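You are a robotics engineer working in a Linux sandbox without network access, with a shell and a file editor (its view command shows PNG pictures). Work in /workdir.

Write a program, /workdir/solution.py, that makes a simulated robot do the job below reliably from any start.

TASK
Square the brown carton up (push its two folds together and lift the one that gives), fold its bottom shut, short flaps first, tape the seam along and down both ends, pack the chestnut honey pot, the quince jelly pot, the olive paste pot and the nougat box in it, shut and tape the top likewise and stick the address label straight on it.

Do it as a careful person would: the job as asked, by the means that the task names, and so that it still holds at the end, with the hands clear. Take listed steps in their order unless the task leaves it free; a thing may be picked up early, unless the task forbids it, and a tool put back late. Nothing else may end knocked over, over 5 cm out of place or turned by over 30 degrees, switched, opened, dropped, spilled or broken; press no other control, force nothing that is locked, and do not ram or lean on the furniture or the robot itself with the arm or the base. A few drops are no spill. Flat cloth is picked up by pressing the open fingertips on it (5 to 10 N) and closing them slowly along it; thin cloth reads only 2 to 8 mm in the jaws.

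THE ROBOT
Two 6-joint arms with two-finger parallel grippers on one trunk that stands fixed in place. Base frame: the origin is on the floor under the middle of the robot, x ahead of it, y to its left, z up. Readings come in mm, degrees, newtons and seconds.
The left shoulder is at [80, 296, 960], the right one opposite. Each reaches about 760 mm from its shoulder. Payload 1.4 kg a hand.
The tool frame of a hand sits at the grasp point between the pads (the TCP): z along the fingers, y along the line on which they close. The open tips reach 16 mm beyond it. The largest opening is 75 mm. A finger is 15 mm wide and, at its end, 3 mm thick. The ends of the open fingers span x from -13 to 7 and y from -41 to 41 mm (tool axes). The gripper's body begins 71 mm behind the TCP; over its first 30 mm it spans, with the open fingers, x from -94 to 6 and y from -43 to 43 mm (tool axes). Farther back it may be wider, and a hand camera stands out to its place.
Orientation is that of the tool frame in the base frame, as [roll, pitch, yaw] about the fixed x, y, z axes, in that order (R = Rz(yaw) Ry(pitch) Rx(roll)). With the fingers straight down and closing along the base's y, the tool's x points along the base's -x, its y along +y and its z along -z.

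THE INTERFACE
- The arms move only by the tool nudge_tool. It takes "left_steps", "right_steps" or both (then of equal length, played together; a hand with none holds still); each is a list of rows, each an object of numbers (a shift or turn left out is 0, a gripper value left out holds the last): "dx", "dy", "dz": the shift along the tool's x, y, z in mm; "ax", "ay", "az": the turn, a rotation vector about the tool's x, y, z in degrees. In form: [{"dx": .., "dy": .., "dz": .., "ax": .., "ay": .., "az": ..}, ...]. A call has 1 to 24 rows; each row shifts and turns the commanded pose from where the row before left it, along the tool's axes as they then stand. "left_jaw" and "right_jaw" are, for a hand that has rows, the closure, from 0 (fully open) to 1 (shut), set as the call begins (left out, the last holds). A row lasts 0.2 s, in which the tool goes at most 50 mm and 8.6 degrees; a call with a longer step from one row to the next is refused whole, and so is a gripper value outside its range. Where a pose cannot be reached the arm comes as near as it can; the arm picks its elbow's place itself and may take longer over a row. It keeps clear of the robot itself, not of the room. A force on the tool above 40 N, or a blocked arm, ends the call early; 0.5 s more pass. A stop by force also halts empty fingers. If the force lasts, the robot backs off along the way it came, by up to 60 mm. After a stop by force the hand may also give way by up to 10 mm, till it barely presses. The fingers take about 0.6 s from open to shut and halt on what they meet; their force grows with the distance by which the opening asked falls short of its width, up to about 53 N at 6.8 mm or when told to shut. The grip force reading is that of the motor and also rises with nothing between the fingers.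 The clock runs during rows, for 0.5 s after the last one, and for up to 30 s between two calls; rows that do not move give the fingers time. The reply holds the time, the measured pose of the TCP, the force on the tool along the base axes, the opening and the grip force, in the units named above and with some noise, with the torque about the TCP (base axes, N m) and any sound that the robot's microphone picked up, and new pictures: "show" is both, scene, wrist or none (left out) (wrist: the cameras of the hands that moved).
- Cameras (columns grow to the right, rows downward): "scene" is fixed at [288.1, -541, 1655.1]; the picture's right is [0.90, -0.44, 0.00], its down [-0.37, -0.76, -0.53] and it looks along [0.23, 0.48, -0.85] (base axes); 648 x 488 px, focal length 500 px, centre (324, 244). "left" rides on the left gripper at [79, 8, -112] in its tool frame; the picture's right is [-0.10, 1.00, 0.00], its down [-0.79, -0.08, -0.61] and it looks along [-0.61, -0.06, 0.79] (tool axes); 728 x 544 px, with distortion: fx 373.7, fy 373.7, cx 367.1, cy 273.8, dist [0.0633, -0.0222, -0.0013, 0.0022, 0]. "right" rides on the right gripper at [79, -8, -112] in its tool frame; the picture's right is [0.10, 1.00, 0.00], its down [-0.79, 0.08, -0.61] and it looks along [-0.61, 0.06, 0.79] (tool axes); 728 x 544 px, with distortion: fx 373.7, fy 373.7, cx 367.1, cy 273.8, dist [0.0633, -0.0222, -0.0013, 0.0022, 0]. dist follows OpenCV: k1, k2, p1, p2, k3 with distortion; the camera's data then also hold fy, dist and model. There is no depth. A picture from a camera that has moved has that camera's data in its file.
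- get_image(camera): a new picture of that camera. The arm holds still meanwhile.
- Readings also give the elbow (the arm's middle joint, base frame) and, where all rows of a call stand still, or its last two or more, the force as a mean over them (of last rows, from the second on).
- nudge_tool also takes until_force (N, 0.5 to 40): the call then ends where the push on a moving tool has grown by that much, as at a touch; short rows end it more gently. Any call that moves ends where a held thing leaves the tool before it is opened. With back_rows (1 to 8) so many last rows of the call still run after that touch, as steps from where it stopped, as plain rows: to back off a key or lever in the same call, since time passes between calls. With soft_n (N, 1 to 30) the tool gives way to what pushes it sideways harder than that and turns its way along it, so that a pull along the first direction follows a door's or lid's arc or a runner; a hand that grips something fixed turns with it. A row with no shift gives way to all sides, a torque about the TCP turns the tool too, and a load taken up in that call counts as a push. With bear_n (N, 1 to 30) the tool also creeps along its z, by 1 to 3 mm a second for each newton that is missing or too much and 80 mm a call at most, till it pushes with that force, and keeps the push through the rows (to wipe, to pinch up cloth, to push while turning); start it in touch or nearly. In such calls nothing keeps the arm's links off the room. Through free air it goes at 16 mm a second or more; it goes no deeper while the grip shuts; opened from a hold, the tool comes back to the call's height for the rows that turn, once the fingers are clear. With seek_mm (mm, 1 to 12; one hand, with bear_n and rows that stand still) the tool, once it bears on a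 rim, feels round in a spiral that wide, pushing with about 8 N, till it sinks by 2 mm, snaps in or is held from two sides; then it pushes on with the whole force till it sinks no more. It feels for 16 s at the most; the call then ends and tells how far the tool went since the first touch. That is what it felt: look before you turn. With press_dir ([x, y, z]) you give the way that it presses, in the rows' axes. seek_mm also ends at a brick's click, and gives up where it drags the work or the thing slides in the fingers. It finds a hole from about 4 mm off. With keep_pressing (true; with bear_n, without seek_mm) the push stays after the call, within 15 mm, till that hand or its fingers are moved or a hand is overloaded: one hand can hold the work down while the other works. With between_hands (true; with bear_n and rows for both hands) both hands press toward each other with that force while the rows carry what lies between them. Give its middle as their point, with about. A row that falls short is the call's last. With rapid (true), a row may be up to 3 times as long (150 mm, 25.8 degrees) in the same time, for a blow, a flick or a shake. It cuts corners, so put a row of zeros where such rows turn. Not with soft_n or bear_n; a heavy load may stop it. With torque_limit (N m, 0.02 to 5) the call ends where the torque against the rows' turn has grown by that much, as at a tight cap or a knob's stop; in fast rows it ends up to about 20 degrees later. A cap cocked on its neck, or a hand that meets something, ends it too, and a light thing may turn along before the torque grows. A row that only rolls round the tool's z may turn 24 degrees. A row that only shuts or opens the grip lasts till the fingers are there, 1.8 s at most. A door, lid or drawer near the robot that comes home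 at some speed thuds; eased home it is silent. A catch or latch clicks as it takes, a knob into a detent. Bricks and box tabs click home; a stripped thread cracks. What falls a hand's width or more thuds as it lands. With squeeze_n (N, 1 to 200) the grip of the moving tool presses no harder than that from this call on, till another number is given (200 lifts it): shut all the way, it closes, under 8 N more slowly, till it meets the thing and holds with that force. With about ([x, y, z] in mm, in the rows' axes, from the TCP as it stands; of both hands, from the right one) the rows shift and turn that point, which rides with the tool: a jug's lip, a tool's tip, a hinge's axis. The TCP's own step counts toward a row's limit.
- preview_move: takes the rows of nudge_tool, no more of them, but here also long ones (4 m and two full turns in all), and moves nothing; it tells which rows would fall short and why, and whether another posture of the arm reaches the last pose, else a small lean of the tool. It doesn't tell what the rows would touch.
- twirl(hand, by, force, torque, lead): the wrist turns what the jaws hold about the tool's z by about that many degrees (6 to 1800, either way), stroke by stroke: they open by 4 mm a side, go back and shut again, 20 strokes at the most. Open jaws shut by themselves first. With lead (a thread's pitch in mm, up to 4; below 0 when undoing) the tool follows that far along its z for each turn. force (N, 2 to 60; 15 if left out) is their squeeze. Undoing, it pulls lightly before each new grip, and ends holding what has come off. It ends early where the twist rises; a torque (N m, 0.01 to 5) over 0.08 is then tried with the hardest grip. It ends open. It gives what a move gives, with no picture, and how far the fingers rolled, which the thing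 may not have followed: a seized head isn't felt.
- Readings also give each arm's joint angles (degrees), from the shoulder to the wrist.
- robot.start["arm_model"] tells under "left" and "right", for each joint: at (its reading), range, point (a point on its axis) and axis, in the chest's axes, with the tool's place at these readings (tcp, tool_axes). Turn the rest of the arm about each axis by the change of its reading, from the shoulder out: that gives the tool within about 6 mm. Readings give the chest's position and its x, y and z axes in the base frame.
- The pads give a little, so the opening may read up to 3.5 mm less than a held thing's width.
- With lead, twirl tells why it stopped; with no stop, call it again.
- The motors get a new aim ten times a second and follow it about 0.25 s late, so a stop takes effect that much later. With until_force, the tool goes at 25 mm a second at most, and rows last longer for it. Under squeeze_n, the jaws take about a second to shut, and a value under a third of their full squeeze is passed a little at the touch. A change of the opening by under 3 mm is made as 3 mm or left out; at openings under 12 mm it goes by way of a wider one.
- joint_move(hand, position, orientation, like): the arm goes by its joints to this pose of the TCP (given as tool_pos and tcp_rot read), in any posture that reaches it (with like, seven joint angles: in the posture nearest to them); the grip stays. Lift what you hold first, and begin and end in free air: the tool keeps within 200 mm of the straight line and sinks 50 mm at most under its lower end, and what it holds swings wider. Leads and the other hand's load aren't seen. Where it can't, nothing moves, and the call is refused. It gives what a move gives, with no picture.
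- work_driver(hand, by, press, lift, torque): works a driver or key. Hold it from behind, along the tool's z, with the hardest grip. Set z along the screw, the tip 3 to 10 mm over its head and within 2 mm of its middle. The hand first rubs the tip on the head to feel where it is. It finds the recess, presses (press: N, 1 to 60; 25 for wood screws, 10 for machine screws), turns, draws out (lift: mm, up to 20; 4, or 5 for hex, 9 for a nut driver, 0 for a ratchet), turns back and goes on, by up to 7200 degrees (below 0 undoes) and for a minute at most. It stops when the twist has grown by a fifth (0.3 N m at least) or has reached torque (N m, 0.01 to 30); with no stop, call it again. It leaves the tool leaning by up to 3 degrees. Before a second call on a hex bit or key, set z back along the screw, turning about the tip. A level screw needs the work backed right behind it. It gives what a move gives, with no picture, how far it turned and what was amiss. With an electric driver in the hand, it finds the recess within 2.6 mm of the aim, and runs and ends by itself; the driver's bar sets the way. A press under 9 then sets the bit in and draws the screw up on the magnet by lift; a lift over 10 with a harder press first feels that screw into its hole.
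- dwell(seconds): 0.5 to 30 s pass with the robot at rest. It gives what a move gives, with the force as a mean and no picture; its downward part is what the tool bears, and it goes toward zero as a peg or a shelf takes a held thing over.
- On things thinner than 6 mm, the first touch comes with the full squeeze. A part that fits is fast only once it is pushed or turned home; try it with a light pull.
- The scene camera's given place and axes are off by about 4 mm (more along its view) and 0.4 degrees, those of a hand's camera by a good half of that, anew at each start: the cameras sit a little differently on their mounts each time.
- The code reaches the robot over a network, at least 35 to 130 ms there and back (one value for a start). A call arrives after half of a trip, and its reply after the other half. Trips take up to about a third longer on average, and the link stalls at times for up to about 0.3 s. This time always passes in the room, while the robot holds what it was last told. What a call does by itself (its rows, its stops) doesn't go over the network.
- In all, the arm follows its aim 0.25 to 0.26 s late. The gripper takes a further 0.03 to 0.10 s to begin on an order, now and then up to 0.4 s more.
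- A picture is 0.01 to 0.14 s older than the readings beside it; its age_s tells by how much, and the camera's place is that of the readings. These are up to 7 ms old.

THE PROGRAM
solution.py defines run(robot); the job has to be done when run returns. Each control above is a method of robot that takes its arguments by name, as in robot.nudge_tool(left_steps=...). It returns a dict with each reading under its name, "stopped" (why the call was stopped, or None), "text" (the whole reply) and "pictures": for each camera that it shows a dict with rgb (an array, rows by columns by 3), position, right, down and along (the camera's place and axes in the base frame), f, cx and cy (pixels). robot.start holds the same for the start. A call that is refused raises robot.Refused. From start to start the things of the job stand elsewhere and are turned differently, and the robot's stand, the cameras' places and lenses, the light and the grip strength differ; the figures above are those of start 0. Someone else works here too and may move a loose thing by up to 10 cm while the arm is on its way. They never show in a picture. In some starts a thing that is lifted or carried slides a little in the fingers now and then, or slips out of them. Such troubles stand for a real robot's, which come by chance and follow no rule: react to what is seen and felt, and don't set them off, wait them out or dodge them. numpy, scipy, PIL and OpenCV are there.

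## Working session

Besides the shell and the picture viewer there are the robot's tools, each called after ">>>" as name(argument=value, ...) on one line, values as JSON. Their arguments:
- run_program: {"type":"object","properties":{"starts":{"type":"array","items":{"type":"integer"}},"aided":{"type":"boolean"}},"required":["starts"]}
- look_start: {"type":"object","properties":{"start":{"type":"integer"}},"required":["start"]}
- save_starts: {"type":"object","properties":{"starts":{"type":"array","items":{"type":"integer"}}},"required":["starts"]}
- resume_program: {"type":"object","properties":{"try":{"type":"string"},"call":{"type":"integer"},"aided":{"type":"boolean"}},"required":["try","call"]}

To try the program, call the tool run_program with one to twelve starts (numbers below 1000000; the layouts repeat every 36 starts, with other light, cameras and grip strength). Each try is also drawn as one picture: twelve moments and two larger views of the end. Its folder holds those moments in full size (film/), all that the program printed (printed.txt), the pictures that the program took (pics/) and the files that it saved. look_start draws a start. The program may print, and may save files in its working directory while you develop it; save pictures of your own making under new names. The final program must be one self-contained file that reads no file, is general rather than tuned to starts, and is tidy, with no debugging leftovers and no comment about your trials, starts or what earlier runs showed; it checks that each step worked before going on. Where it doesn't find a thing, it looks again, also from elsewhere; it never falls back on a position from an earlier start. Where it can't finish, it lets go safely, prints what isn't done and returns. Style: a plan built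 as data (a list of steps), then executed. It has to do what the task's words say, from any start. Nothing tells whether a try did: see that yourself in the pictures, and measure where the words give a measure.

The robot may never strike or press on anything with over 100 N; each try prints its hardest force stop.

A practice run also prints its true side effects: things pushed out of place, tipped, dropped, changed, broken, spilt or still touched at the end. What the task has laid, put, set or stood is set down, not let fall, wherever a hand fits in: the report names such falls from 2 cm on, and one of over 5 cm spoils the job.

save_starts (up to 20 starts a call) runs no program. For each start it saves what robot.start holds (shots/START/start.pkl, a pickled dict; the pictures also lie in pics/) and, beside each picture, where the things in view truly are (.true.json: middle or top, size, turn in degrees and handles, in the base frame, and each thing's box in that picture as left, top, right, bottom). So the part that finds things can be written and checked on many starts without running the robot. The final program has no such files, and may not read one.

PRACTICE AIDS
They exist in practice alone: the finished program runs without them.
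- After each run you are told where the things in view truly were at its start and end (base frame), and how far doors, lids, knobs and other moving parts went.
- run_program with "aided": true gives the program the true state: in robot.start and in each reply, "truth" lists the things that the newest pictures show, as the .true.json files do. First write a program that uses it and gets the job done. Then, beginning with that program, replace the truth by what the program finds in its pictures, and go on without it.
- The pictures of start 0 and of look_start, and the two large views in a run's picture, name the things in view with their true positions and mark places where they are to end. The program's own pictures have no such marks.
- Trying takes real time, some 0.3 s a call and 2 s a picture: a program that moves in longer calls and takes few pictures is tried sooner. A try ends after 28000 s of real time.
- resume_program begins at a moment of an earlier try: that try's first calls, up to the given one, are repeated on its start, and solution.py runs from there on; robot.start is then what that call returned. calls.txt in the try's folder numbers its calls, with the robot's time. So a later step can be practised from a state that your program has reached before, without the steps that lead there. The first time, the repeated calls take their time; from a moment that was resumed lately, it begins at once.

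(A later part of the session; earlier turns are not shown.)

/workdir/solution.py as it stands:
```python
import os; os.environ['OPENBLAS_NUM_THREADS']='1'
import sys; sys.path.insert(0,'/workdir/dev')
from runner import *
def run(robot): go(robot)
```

```bash
cd /workdir; for s in 0 5; do sed -n '/^== 2/,$p' runs/078_start$s/log.txt | cut -c1-200; done; sed -n '/^== 1/,$p' runs/078_start13/log.txt | cut -c1-200;  sed -n '/^== 1/,$p' runs/078_start17/log.txt | cut -c1-200
```

```text
== 2 call 117 t205.2
>> 3 square the carton up 176s
tip [349.6 -75.3 728.5]
tip [353.2 -74.7 720.5] [ 53.2 -22.1 -81.8]
   [pinned] #128 bB0 fB-0 lB0 C[492,-94,722] y-114 t0 lw2 bT0 fT0 lT0
       l p[345.6 -71.9 731.6] lag[-5.2  2.4 -8.8] [ 0.4  1.6 -0.8] F[-3.4  1.2  8.9] w0.6 q[ 65  51 105  -4 114 -53]
       r p[ 392.7 -245.   896.8] lag[2.4 0.5 4.3] [ 0.7 -0.2 -0.4] F[-3.5 -0.2 -1. ] w0.0 q[ -7  21 106  60  72  79]
pin at [-129.3  -36.5    0.5]
   [raised] #142 bB-0 fB0 lB0 rB0 C[506,-85,722] y-116 t0 lw2 bT0 fT0 lT0
       l p[348.  -69.4 731.2] lag[-7.6 -0.1 -8.3] [ 0.   2.  -1.2] F[-0.2  1.6  6.1] w0.1 q[ 64  51 105  -4 115 -53]
       r p[ 373.1 -110.9  879.9] lag[ 2.9 -0.5 -0.1] [-0.2 -0.3 -0.4] F[-2.9  0.6  0.2] w0.0 q[ 11  22 116  30  50  45]
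   #150 fit [500.7 -90.  -25.9] o4 B[1 0 1 0] T[0 0 2 0] q0.97/140
right [23.   8.7 24. ] [428.6   8.7 840.8] [ 82.8 -11.8 -54.9] [ 55.3  24.6 -79.6]
slide [500.7 -90.  -25.9] [500.7 -90.  -25.9] 2
3 square the carton up: Trouble('the carton has stayed flat') @square_up
   [fail] #156 bB-0 fB0 lB0 rB0 lw2 bT0 fT0 lT0
== 2 call 97 t166.2
>> 3 square the carton up 141s
tip [354.5 -82.1 728.7]
tip [359.3 -82.9 722. ] [ 54.1 -20.8 -81.5]
   [pinned] #109 bB0 fB-0 lB0 rB0 lw2 bT0 fT0 rT-0
       l p[351.7 -80.2 733. ] lag[-4.3  1.3 -9.1] [ 0.1  2.1 -0.7] F[-4.6  3.5  9.1] w0.0 q[ 64  53 102  -3 115 -53]
       r p[ 409.8 -245.2  918.2] lag[0.5 1.1 0.4] [ 0.6  0.5 -0.8] F[-4.5  0.7 -1. ] w0.0 q[-5 28 89 73 74 64]
pin at [-127.4  -35.     2. ]
   [raised] #126 bB-0 fB0 lB0 rB0 lw2 bT0 fT0 lT0
       l p[353.1 -77.1 730.9] lag[-5.8 -1.7 -6.9] [-0.5  2.2 -1. ] F[-0.9  3.3  5.1] w0.0 q[ 64  53 102  -3 116 -53]
       r p[ 378.4 -110.9  881.4] lag[ 3.1 -0.3 -1.1] [-0.1 -0.2 -0.6] F[-3.2 -0.4  0.5] w0.0 q[ 12  19 118  27  54  43]
   #136 fit [506.6 -84.8 -23.8] o2 B[ 1  0  0 -1] T[1 1 1 0] q0.98/221
right [16.8  8.5 23.7] [430.    9.5 844.8] [ 82.3  -7.6 -56.3] [ 56.7  25.3 -78.4]
slide [506.6 -84.8 -23.8] [506.6 -84.8 -23.8] 8
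3 square the carton up: Trouble('the carton has stayed flat') @square_up
   [fail] #142 bB-0 fB0 lB0 rB0 C[514,-83,722] y-114 t0 lw2 fT0 lT0
== 1 call 57 t98.3
>> 2 lay the carton where both hands reach it 82s
right [16.2  8.7 23.1] [387.6 -46.4 839.8] [ 83.5  -3.7 -54.9] [ 55.3  24.6 -79.6]
slide [ 401.9 -227.8  -11.6] [ 468.8 -137.9  -20.3] 40
chestnut honey pot [19.7 34.5  0.4] 0.6367985986384497 [   0.5    1.  -100. ] [  -0.9    0.6 -100. ]
gone 4.186783501055105
   [lifted] #67 fB0 lB0 C[400,-224,722] y-101 t0 !chestnut hon[365,-5,817] y-16 t0 lw2 bT0 lT0 rT-0
off [ 1.3 -0.5 -0.9 -0.1 -0.3 -0.4]
   [down] #73 bB0 rB-0 C[400,-224,722] y-101 t0 !chestnut hon[422,340,753] y66 t0 bT0 rT-0
aside chestnut honey pot [432.2 334.6]
quince jelly pot [28.  32.2  9.7] -2.9403465683530996 [  4.7   2.  -99.9] [  3.1   4.1 -99.9]
gone 2.365685247176328
2 lay the carton where both hands reach it: Trouble('the quince jelly pot is not in the fingers') @lay_out/make_room/first_possible/<lambda>/set_aside/carry
   [fail] #87 fB0 lB0 rB-0 C[400,-224,722] y-101 t0 !quince jelly[307,95,753] y164 t0 lw2 bT0 rT-0
== 1 call 57 t95.7
>> 2 lay the carton where both hands reach it 81s
right [16.1  8.6 23. ] [394.9   8.5 836.9] [ 83.2  -2.2 -55.5] [ 55.9  24.9 -79.1]
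slide [ 464.9 -123.6    5.2] [476.8 -83.4 -19.6] 39
chestnut honey pot [24.9 20.6  1.1] 10.057567666671794 [-17.4  -1.3 -98.5] [-16.7   5.1 -98.5]
gone 71.44979426861832
chestnut honey pot [33.8 16.5  0.2] 1.0611922474342492 [   0.3    1.8 -100. ] [  -1.8    0.5 -100. ]
gone 2.5784854425843466
   [lifted] #76 bB0 fB0 lB0 rB-0 C[471,-125,722] y-85 t0 !chestnut hon[249,-3,820] y89 t0 lw2 lT0
off [ 0.1  0.2 -0.6  0.1  0.1 -0.3]
   [down] #82 bB0 fB0 rB-0 C[471,-125,722] y-85 t0 !chestnut hon[432,373,753] y172 t0 bT0 rT-0
aside chestnut honey pot [424.  373.1]
quince jelly pot [31.5 30.8  0.4] 3.8392242579406286 [  4.4   5.  -99.8] [ -4.3  -5.2 -99.8]
gone 3.6543564470269216
   [lifted] #95 bB0 fB0 lB0 rB-0 C[471,-125,722] y-85 t0 !quince jelly[350,48,820] y109 t0 lw2 fT0 lT0
off [-0.9  0.2 -0.3  0.1  0.4  0. ]
   [down] #102 bB0 rB-0 C[471,-125,722] y-85 t0 !quince jelly[433,249,753] y-69 t0 lw2 bT0 rT-0
aside quince jelly pot [426.2 248.4]
olive paste pot [18.4 22.6  9.5] 1.4961405534220802 [  -2.5   -0.8 -100. ] [  -0.1   -2.6 -100. ]
gone 2.4188502015300495
   [lifted] #114 bB0 fB0 lB0 rB-0 C[471,-125,722] y-85 t0 lw2 !olive paste [436,50,819] y91 t0 fT0 lT0
off [0.5 0.1 0.1 0.  0.1 0.1]
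   [down] #121 bB0 rB-0 C[471,-125,722] y-85 t0 lw2 !olive paste [527,273,753] y164 t1 bT0 lT0 rT-0
aside olive paste pot [522.9 275. ]
left [16.3 25.7  4.3] [431.5 -40.4 747.5] [ -3.6  -6.6 -99.7] [ -3.6  -6.6 -99.7]
right [26.6 20.4  0. ] [ 512.2 -313.4  747. ] [  -0.   -0. -100.] [  -0.   -0. -100.]
right [18.5  8.5 23.5] [394.6  12.3 843.5] [ 82.5  -3.7 -56.4] [ 56.9  25.3 -78.3]
slide [468.3 -79.  -23.2] [475.1 -78.9 -21.1] 39
left [14.7 24.7  0.7] [479.8  -2.4 747.1] [   0.9    0.9 -100. ] [   0.9    0.9 -100. ]
right [49.5 20.4  0. ] [ 369.6 -243.5  747. ] [  -0.   -0. -100.] [  -0.   -0. -100.]
   [end] #162 bB0 fB0 lB0 rB-0 C[474,-79,722] y-108 t0 lw2 bT0 rT-0
== 2 call 162 t254.5
>> 3 square the carton up 220s
tip [344.  -73.2 728.8]
tip [348.3 -73.6 722. ] [ 54.3 -18.  -82. ]
   [pinned] #173 bB0 fB-0 lB0 C[490,-85,722] y-110 t0 lw2 bT0 fT0 lT0
       l p[340.4 -71.3 733.2] lag[-6.3  1.6 -9.9] [ 0.3  1.8 -0.7] F[-4.5  2.7  9.6] w0.0 q[ 67  51 103   0 117 -47]
       r p[ 379.7 -235.1  912.1] lag[ 2.   0.9 -0.1] [ 0.8 -0.2 -0.7] F[ 1.  -0.5  1.4] w0.0 q[ -5  10 115  52  72 105]
pin at [-128.1  -37.5    2.2]
   [raised] #188 bB-1 fB-0 lB0 rB10 C[496,-78,724] y-111 t1 lw105 bT0 fT0 lT4
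       l p[343.2 -66.5 733.7] lag[ -9.   -3.2 -10.3] [-0.7  2.7 -1.4] F[-1.6  2.8  7.1] w0.0 q[ 67  51 103   1 118 -47]
       r p[ 361.1 -109.9  877. ] lag[9.6 5.5 1.1] [ 0.7 -2.  -0.6] F[-5.7 -3.9  2.5] w0.0 q[ 11  22 117  27  51  40]
   #196 fit [487.5 -81.7 -21.6] o51 B[-1  1  0  1] T[0 0 1 1] q0.95/96
   [end] #197 bB-1 fB-0 lB0 rB1 C[495,-79,722] y-111 t0 lw50 bT0 lT1 rT0
== 3 call 197 t313.3
>> 4 stand it on its head 279s
right [17.1  8.4 23.7] [397.  -16.7 826.9] [ 88.5   6.7 -46.1] [ 55.   24.5 -79.9]
   #213 fit [ 424.1 -159.2 -130.1] o65 B[ 1 -1  1  0] T[1 0 1 2] q0.82/107
   [end] #214 bB-0 fB0 lB-0 rB1 C[486,-108,851] y140 t90 lw64 bT0 lT1 rT0
== 4 call 214 t346.8
>> 5 fold its bottom shut 311s
right [15.5  9.2 18.7] [278.6 -80.8 959.5] [ 22.6  10.4 -96.8] [ -2.2  50.5 -86.3]
   #236 fit [ 420. -120. -148.] o90 B[ 1 -1  1 27] T[1 0 1 2] q0.24/65
5 fold its bottom shut: Trouble('the carton is not to be seen as it should be') @shut_bottom/shut/fc/find_carton
   [fail] #239 bB-18 fB0 lB-0 rB22 C[526,4,851] y170 t90 bT-4 rT0
```

```bash
cd /workdir; ls runs | head -30 | tr '\n' ' '; for r in runs/00[3-9]* runs/01[0-4]*; do echo "=== $r $(wc -l < $r/solution.py) $(wc -l < $r/printed.txt)"; done; ls *.md notes* 2>/dev/null
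```

```text
003_start0 004_start0 005_start0 006_start2 006_start27 007_start18 008_start18 009_start2 010_start5 011_start5 012_start5 013_start5 014_start5 015_start5 016_start3 017_start5 018_start5 019_start5 020_start21 020_start3 020_start5 021_start5 022_start5 023_start5 024_start5 025_start5 026_start5 027_start5 028_start5 029_start5 === runs/003_start0 41 80
=== runs/004_start0 14 17
=== runs/005_start0 10 10
=== runs/006_start2 26 2
=== runs/006_start27 26 2
=== runs/007_start18 19 33
=== runs/008_start18 16 26
=== runs/009_start2 14 5
=== runs/010_start5 7 2
=== runs/011_start5 30 33
=== runs/012_start5 22 25
=== runs/013_start5 11 13
=== runs/014_start5 10 21
```

View /workdir/runs/078_start17/lost.png

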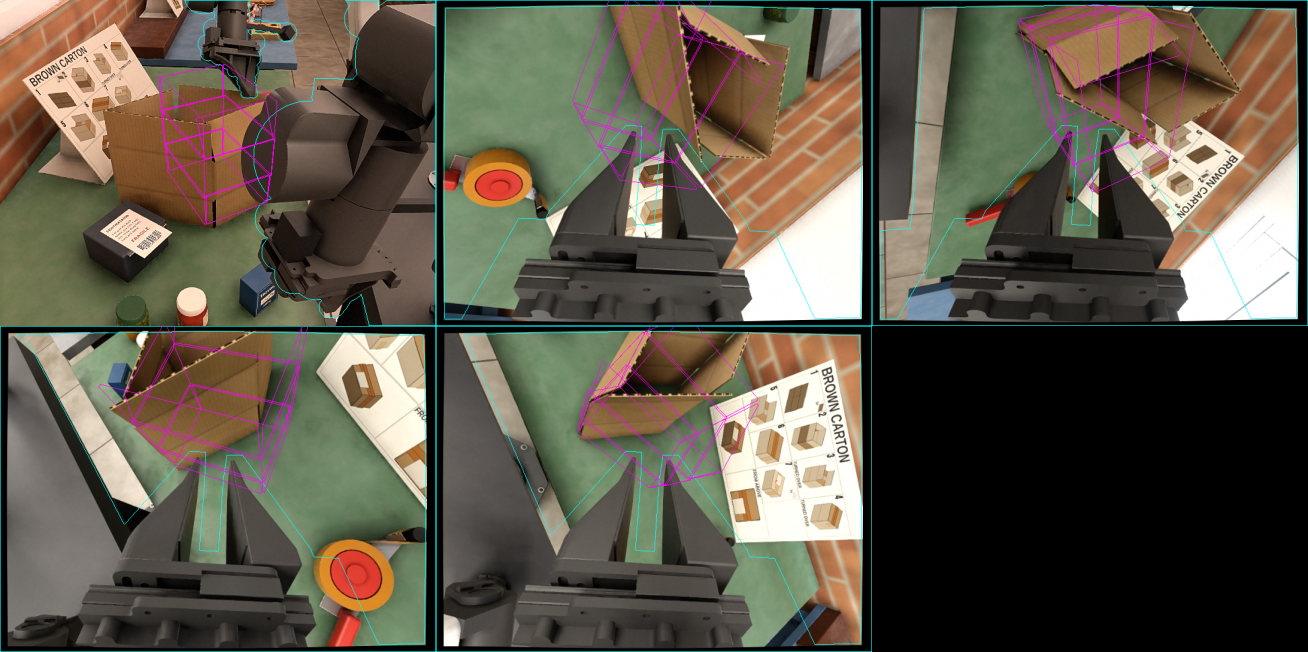

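```bash
cd /workdir; for r in 011_start5 012_start5 013_start5 014_start5 015_start5; do echo "=== $r"; tail -n +3 runs/$r/solution.py | cut -c1-190 | head -24; cut -c1-150 runs/$r/printed.txt | head -22; done 2>/dev/null | head -150
```

```text
=== 011_start5
def run(robot):
    job=restore(robot,'010_start5','survey'); rig=job.rig
    truth_things(job)
    x,y,yaw=job.carton.spot(); F=flat_pose(x,y,yaw); top,u=F[:3,0],F[:3,1]; o=F[:3,3]
    def lean(h,t): return axes(-Z*cos(t)+u*SIDE[h]*sin(t),-top)
    L0=tip_pose(o+u*128,lean(LEFT,15)); R0=tip_pose(o-u*290,lean(RIGHT,45))
    for h,T in ((LEFT,L0),(RIGHT,R0)):
        rig.grip(h,0,hold=1)
        print(h,rig[h].reach(T),rig.clearance(h,rig[h].reach(T)[0],skip=('table',)))
        rig.travel(h,shifted(T,Z*50))
    rig.move({LEFT:shifted(L0,Z*10),RIGHT:shifted(R0,Z*10)},hold=1); rep(job,LEFT); rep(job,RIGHT)
    for dz in (2,-3,-7):
        rig.move({LEFT:shifted(L0,Z*dz),RIGHT:shifted(R0,Z*dz)},hold=1); rep(job,LEFT,dz); rep(job,RIGHT,dz)
    state(job,'down',cams=('left','right'))
    save(job,'down')
    def both(th,s,tl,r,extra=0):
        hinge=o-u*(110+s)+Z*3
        return tip_pose(o+u*(113-s-extra)-Z*3,lean(LEFT,tl)),tip_pose(hinge+r*(-u*cos(th)+Z*sin(th)),lean(RIGHT,45))
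    def go(ps,tag):
        rig.move({LEFT:[p[0] for p in ps],RIGHT:[p[1] for p in ps]},step=8,hold=1); rep(job,LEFT,tag); rep(job,RIGHT,tag); state(job,tag)
    go([both(-2,0,15,157,3)],'push')
    go([both(3,0,15,152,3)],'lift')
    go([both(10,2,15,148,3),both(20,6,15,144,3)],'20')
    go([both(th,80*(1-cos(th)),15+(th-20)/2,140,0) for th in (30,40,50,60)],'60')
['carton', 'chestnut honey pot', 'quince jelly pot', 'olive paste pot', 'nougat box']
left (array([ 31.4,  43.3, 107.2,  20.9,  77.7,  35.5]), np.float64(66.59955905675312)) 9.280396354894641
right (array([-28. ,  62.9,  82.2,  62.4,  52.8, -40.6]), np.float64(25.641274673292273)) 17.19157750995309
 l p[348.5  57.  745.3] lag[-1.1 -2.9 -0.9] [-0.5  0.2  0.5] F[-0.3 -0.2  1.7] w0.0 q[ 31  42 107  23  78  35]
 r p[ 369.9 -378.3  744.2] lag[ 1.9  0.6 -3.6] [ 0.3 -0.9  0.2] F[-3.5  3.2  1.4] w0.0 q[-28  61  83  64  53 -40]
2 l p[348.2  56.1 738.5] lag[-0.8 -2.  -2. ] [-0.4  0.3  0.5] F[-0.1  0.6  1.9] w0.0 q[ 31  43 107  22  78  35]
2 r p[ 370.7 -375.8  738.5] lag[ 1.1 -1.9 -5.9] [-1.  -0.2 -0. ] F[-3.1  3.6  6.6] w0.0 q[-28  62  82  64  52 -41]
-3 l p[347.4  56.4 734.3] lag[-0.  -2.3 -2.9] [-0.3 -0.   0.4] F[-3.3  2.8  6.9] w0.0 q[ 31  43 107  21  78  35]
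-3 r p[ 371.2 -375.1  733.6] lag[ 0.6 -2.6 -6. ] [-1.   0.1 -0.1] F[-2.4  1.6  2.8] w0.0 q[-28  63  82  63  52 -41]
-7 l p[346.4  56.  733.2] lag[ 1.  -1.8 -5.7] [-0.  -0.4  0.4] F[-1.2  4.5 13.3] w0.0 q[ 31  44 107  21  77  35]
-7 r p[ 371.6 -376.3  727.3] lag[ 0.3 -1.4 -3.7] [-0.5  0.3  0. ] F[-2.3  1.5  1.3] w0.0 q[-28  63  82  62  52 -41]
down #36 | fB0 lB0 rB-0 C[368, -72, 722] y-85 t0 lw2 bT0 lT0 rT-0
== down call 36 t63.4
push l p[345.8  53.2 734. ] lag[  2.6 -17.1  -2.5] [-3.5 -0.4  1.4] F[-1.4 10.5 10.7] w0.0 q[ 33  44 104  25  80  35]
push r p[ 368.1 -358.8  728. ] lag[2.4 4.1 0.2] [ 0.6 -0.2 -0.4] F[ 2.6 -5.2  2. ] w0.0 q[-26  61  87  58  52 -38]
push #38 | bB0 fB0 lB0 rB-0 C[368, -72, 722] y-85 t0 lw2 bT0 fT0 lT0
lift l p[345.8  53.2 734. ] lag[  2.6 -17.1  -2.5] [-3.5 -0.4  1.4] F[-1.4  9.8 12.1] w0.0 q[ 33  44 104  25  80  35]
lift r p[ 368.2 -352.9  738.2] lag[2.  3.4 3.4] [ 0.9  0.1 -0.7] F[ 2.8 -1.5 -2. ] w0.0 q[-25  58  89  57  52 -37]
lift #40 | bB0 fB0 lB0 rB-0 C[368, -68, 724] y-85 t1 lw2 bT0 fT0 lT0
20 l p[345.4  52.  733.7] lag[  3.3 -21.9  -2.2] [-5.  -0.4  1.6] F[ 0.5 12.6 16.9] w0.0 q[ 34  45 103  26  82  36]
20 r p[ 369.1 -341.7  779.2] lag[0.6 2.6 3.6] [ 1.1  0.4 -0.5] F[ 0.9 -1.1 -2.3] w0.0 q[-23  51  92  60  52 -35]
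20 #42 | bB0 fB0 lB0 rB-0 C[367, -58, 736] y-85 t7 lw2 bT0 fT0 lT0
=== 012_start5
def run(robot):
    job=restore(robot,'010_start5','survey'); rig=job.rig
    truth_things(job)
    x,y,yaw=job.carton.spot(); F=flat_pose(x,y,yaw); top,u=F[:3,0],F[:3,1]; o=F[:3,3]
    def lean(h,t): return axes(-Z*cos(t)+u*SIDE[h]*sin(t),-top)
    L0=tip_pose(o+u*122,lean(LEFT,12)); R0=tip_pose(o-u*285,lean(RIGHT,45))
    for h,T in ((LEFT,L0),(RIGHT,R0)):
        rig.grip(h,0,hold=1)
        rig.travel(h,shifted(T,Z*50))
    rig.move({LEFT:shifted(L0,Z*8),RIGHT:shifted(R0,Z*8)},hold=1)
    print(rig.touch({LEFT:-Z,RIGHT:-Z},35)); rep(job,LEFT); rep(job,RIGHT)
    zr=place(rig[RIGHT].tool,TIP)[2]; print('tip z',place(rig[LEFT].tool,TIP),place(rig[RIGHT].tool,TIP))
    save(job,'down')
    rig.move({LEFT:shifted(rig[LEFT].goal,Z*2),RIGHT:shifted(rig[RIGHT].tool,Z*2)},hold=1); rep(job,LEFT); rep(job,RIGHT)
    print(rig.touch({RIGHT:u},50,4)); rep(job,LEFT); rep(job,RIGHT); state(job,'met')
    p0=place(rig[RIGHT].tool,TIP); hinge=p0+u*160; hinge[2]=zr
    def go(ths,r,tag):
        rig.move({RIGHT:[tip_pose(hinge+r*(-u*cos(th)+Z*sin(th)),lean(RIGHT,45)) for th in ths]},step=8,hold=1); rep(job,LEFT,tag); rep(job,RIGHT,tag); state(job,tag)
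    go([2],150,'push'); go([7],146,'lift'); go([15,25],142,'25'); go([35,45],140,'45')
    save(job,'half')
['carton', 'chestnut honey pot', 'quince jelly pot', 'olive paste pot', 'nougat box']
['left', 'right']
 l p[348.5  49.5 733.5] lag[-0.7 -2.2 -5.8] [-0.3  0.   0.3] F[-1.   3.  10.7] w0.0 q[ 33  45 104  25  81  36]
 r p[ 370.1 -371.6  726.6] lag[ 1.4 -1.1 -7.9] [-0.6 -0.9  0.5] F[-2.8 -0.9  7.3] w0.0 q[-27  63  83  62  52 -40]
tip z [349.7  46.6 718.8] [ 370.4 -360.8  716. ]
== down call 39 t67.6
 l p[348.5  49.4 733.9] lag[-0.7 -2.1 -4.2] [-0.2  0.   0.3] F[1.5 2.3 9.9] w0.0 q[ 33  45 104  25  80  36]
 r p[ 370.4 -371.5  728.2] lag[-0.3 -0.   0.4] [-0.   0.3  0.2] F[ 1.7 -1.6 -1.9] w0.0 q[-28  63  83  61  52 -40]
['right']
 l p[348.5  49.5 733.9] lag[-0.7 -2.2 -4.2] [-0.2  0.   0.3] F[1.1 2.5 8.4] w0.0 q[ 33  45 104  25  80  36]
 r p[ 365.4 -339.9  728.1] lag[ 2.2 12.3  0.4] [ 2.5  0.4 -1.3] F[  2.2 -12.4   7.5] w0.0 q[-23  58  92  53  53 -35]
met #52 | bB0 fB0 lB0 rB-0 lw2 bT0 fT0 lT0
push l p[348.6  49.4 733.9] lag[-0.8 -2.1 -4.2] [-0.2  0.   0.3] F[ 2.   2.4 10.1] w0.0 q[ 33  45 104  25  80  36]
push r p[ 364.9 -340.4  728.7] lag[-0.3 10.2  3.2] [ 2.5  0.7 -0.8] F[ 3.1 -9.5  2.9] w0.0 q[-23  57  94  51  53 -35]
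push #54 | bB0 fB0 lB0 rB-0 lw2 bT0 fT0 lT0
lift l p[348.5  49.4 733.9] lag[-0.7 -2.1 -4.2] [-0.2  0.   0.3] F[1.1 3.5 8.4] w0.0 q[ 33  45 104  25  80  36]
lift r p[ 365.9 -340.   733.4] lag[-1.6 14.8 11.1] [ 4.4  2.  -1.9] F[ 2.5 -9.6 -2.2] w0.0 q[-22  55  96  50  54 -34]
lift #56 | bB0 fB0 lB0 rB-0 lw2 bT0 fT0 lT0
25 l p[348.4  49.8 734. ] lag[-0.6 -2.4 -4.3] [-0.3 -0.2  0. ] F[1.1 3.9 8.4] w0.0 q[ 33  45 104  25  80  37]
25 r p[ 372.6 -335.5  768.4] lag[-9.2 26.5 18.2] [ 7.3  4.7 -3. ] F[  3.1 -14.2  -1.1] w0.0 q[-20  47  98  51  55 -33]
25 #58 | bB0 fB-0 lB0 rB-0 lw2 bT0 fT-0 lT0
45 l p[348.3  52.5 733.8] lag[-0.5 -5.2 -4.1] [-0.8 -0.4 -0.2] F[ 1.8  5.5 11.3] w0.0 q[ 33  45 104  25  81  37]
=== 013_start5
def run(robot):
    job=restore(robot,'012_start5','down'); rig=job.rig
    x,y,yaw=job.carton.spot(); F=flat_pose(x,y,yaw); top,u=F[:3,0],F[:3,1]; o=F[:3,3]
    rig.move({LEFT:shifted(rig[LEFT].goal,Z*2),RIGHT:shifted(rig[RIGHT].tool,Z*2)},hold=1)
    rig.shift(RIGHT,u*44,step=6,hold=1)
    for k in range(7):
        s=rig.shift(RIGHT,u*8,step=4,hold=2); rep(job,LEFT); rep(job,RIGHT); state(job,k)
        if s or rig.robot.truth['brown carton left wall']['now']>15: break
    rig.picture(LEFT); rig.picture(RIGHT)
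 l p[348.7  49.9 734. ] lag[-0.9 -2.6 -4.3] [-0.2  0.   0.3] F[1.1 2.3 7.2] w0.0 q[ 33  45 104  25  80  36]
 r p[ 362.7 -338.2  727.5] lag[ 4.5 18.6  1. ] [ 4.1 -0.  -1.8] F[  1.1 -18.8  12.5] w0.0 q[-22  57  94  52  54 -33]
0 #43 | bB0 fB0 lB0 rB-0 lw2 bT0 fT0 lT0
 l p[348.7  50.  734. ] lag[-0.9 -2.7 -4.3] [-0.3 -0.   0.3] F[0.4 3.3 8.1] w0.0 q[ 33  45 104  25  81  36]
 r p[ 361.3 -335.8  727.2] lag[ 5.4 24.2  1.3] [ 5.7 -0.3 -2.4] F[  1.4 -24.1  16.8] w0.0 q[-21  56  95  51  55 -32]
1 #45 | bB0 fB0 lB0 rB-0 lw2 bT0 fT0 lT0
 l p[348.6  50.3 734. ] lag[-0.8 -2.9 -4.3] [-0.3 -0.1  0.3] F[1.1 3.  6.9] w0.0 q[ 33  45 104  25  80  36]
 r p[ 361.2 -334.4  726.8] lag[ 5.1 30.7  1.8] [ 7.4 -0.2 -2.8] F[  2.5 -28.6  22.4] w0.0 q[-20  55  96  49  57 -31]
2 #47 | bB0 fB0 lB0 rB-0 lw2 bT0 fT0 lT0
  STOP#48 stopped in row 3 (right hand): the force on the tool passed its limit at 42 N (the readings are from after the
 l p[348.   57.4 734.6] lag[ -0.2 -10.   -4.9] [-1.9 -0.3  0.3] F[2.6 4.7 8.6] w0.0 q[ 33  44 104  26  82  36]
 r p[ 363.  -333.5  729.1] lag[0. 0. 0.] [0. 0. 0.] F[-1.  -0.6  6. ] w0.0 q[-20  54  97  48  57 -30]
3 #49 | bB0 fB-0 lB0 rB-0 lw2 bT0 fT0 lT0
=== 014_start5
def run(robot):
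    job=restore(robot,'012_start5','half'); rig=job.rig
    x,y,yaw=job.carton.spot(); F=flat_pose(x,y,yaw); top,u=F[:3,0],F[:3,1]; o=F[:3,3]
    rig.picture(LEFT)
    for k in range(7):
        s=rig.shift(RIGHT,u*7-Z*4,step=4,hold=2); rep(job,LEFT); rep(job,RIGHT); state(job,k)
        if s or rig.robot.truth['brown carton left wall']['now']>15: break
    rig.picture(LEFT); rig.picture(RIGHT)
 l p[347.6  55.2 734.1] lag[ 0.2 -7.8 -4.5] [-1.6 -0.4 -0.2] F[ 1.7  6.8 13.4] w0.0 q[ 33  45 104  26  81  37]
 r p[ 373.9 -321.5  793.6] lag[-12.5  49.1  28.1] [14.4  6.  -5.3] F[  3.7 -24.7   3.1] w0.0 q[-15  39 103  49  61 -28]
0 #63 | bB0 fB-0 lB0 rB-0 C[369, -50, 740] y-84 t10 lw2 bT0 fT-0 lT0
 l p[346.9  59.  733.9] lag[  0.9 -11.6  -4.2] [-2.5 -0.6 -0.2] F[ 2.4  8.4 15.1] w0.0 q[ 33  45 104  26  82  36]
 r p[ 374.9 -317.5  788.7] lag[-13.9  52.1  28.9] [15.4  6.3 -5.3] F[  4.4 -25.5   2.4] w0.0 q[-14  38 104  46  62 -27]
1 #65 | bB0 fB-0 lB0 rB-0 C[369, -46, 739] y-84 t9 lw2 bT0 fT-0 lT0
 l p[345.9  63.1 734. ] lag[  1.8 -15.7  -4.3] [-3.7 -0.6 -0.2] F[ 1.9 10.  16.9] w0.0 q[ 33  44 104  27  83  36]
 r p[ 375.  -313.3  783.3] lag[-14.5  54.9  30.3] [16.4  6.5 -5.6] F[  4.  -25.5   1.6] w0.0 q[-13  38 105  44  63 -26]
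2 #67 | bB0 fB-0 lB0 rB-0 C[368, -41, 737] y-84 t8 lw2 bT0 fT-0 lT0
 l p[345.3  67.8 733.9] lag[  2.5 -20.4  -4.2] [-4.9 -0.8 -0. ] F[ 1.9 10.7 17.6] w0.0 q[ 32  44 104  28  84  36]
 r p[ 376.  -308.2  778.9] lag[-15.8  56.8  30.8] [16.9  6.7 -5.4] F[  4.4 -26.7   2.1] w0.0 q[-12  38 106  42  63 -25]
3 #69 | bB0 fB-0 lB0 rB-0 C[368, -36, 736] y-83 t7 lw2 bT0 fT-0 lT0
 l p[343.7  72.8 733.7] lag[  4.1 -25.5  -4. ] [-6.1 -0.9  0.2] F[ 1.7 11.4 19.4] w0.0 q[ 32  44 104  29  85  35]
 r p[ 376.4 -303.   774. ] lag[-16.6  58.6  31.7] [17.6  7.  -5.4] F[  4.3 -27.2   2.5] w0.0 q[-11  38 107  40  63 -23]
4 #71 | bB0 fB-0 lB0 rB-0 C[367, -31, 734] y-83 t6 lw2 bT0 fT-0 lT0
 l p[342.2  77.5 733.5] lag[  5.6 -30.2  -3.8] [-7.4 -1.1  0.5] F[ 2.7 12.7 20.7] w0.0 q[ 32  44 104  30  86  35]
 r p[ 376.6 -297.8  768.9] lag[-17.2  60.4  32.7] [18.2  7.3 -5.3] F[  4.5 -28.3   0.8] w0.0 q[-10  39 108  38  64 -22]
5 #73 | bB0 fB-0 lB0 rB-0 C[366, -26, 733] y-83 t6 lw2 bT0 fT-0 lT0
 l p[340.6  82.  733.7] lag[  7.2 -34.6  -4. ] [-8.6 -1.3  0.7] F[ 1.8 13.5 22. ] w0.0 q[ 32  44 104  31  87  35]
 r p[ 377.3 -292.6  764.9] lag[-18.4  62.1  32.8] [19.   7.5 -5.1] F[  4.  -27.5   2.4] w0.0 q[ -9  39 109  36  64 -21]
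6 #75 | bB0 fB-0 lB0 rB-0 C[365, -21, 731] y-82 t5 lw2 bT0 fT-0 lT0
=== 015_start5
def run(robot):
    job=restore(robot,'012_start5','half'); rig=job.rig
    x,y,yaw=job.carton.spot(); F=flat_pose(x,y,yaw); top,u=F[:3,0],F[:3,1]; o=F[:3,3]
    for k in range(9):
        s=rig.move({RIGHT:shifted(rig[RIGHT].goal,u*5),LEFT:shifted(rig[LEFT].goal,-u*6+Z*0.5)},step=3,hold=6); rep(job,LEFT); rep(job,RIGHT); rig.picture('scene'); print(rig.robot.truth['br
        if s or rig.robot.truth['brown carton left wall']['now']>15: break
```

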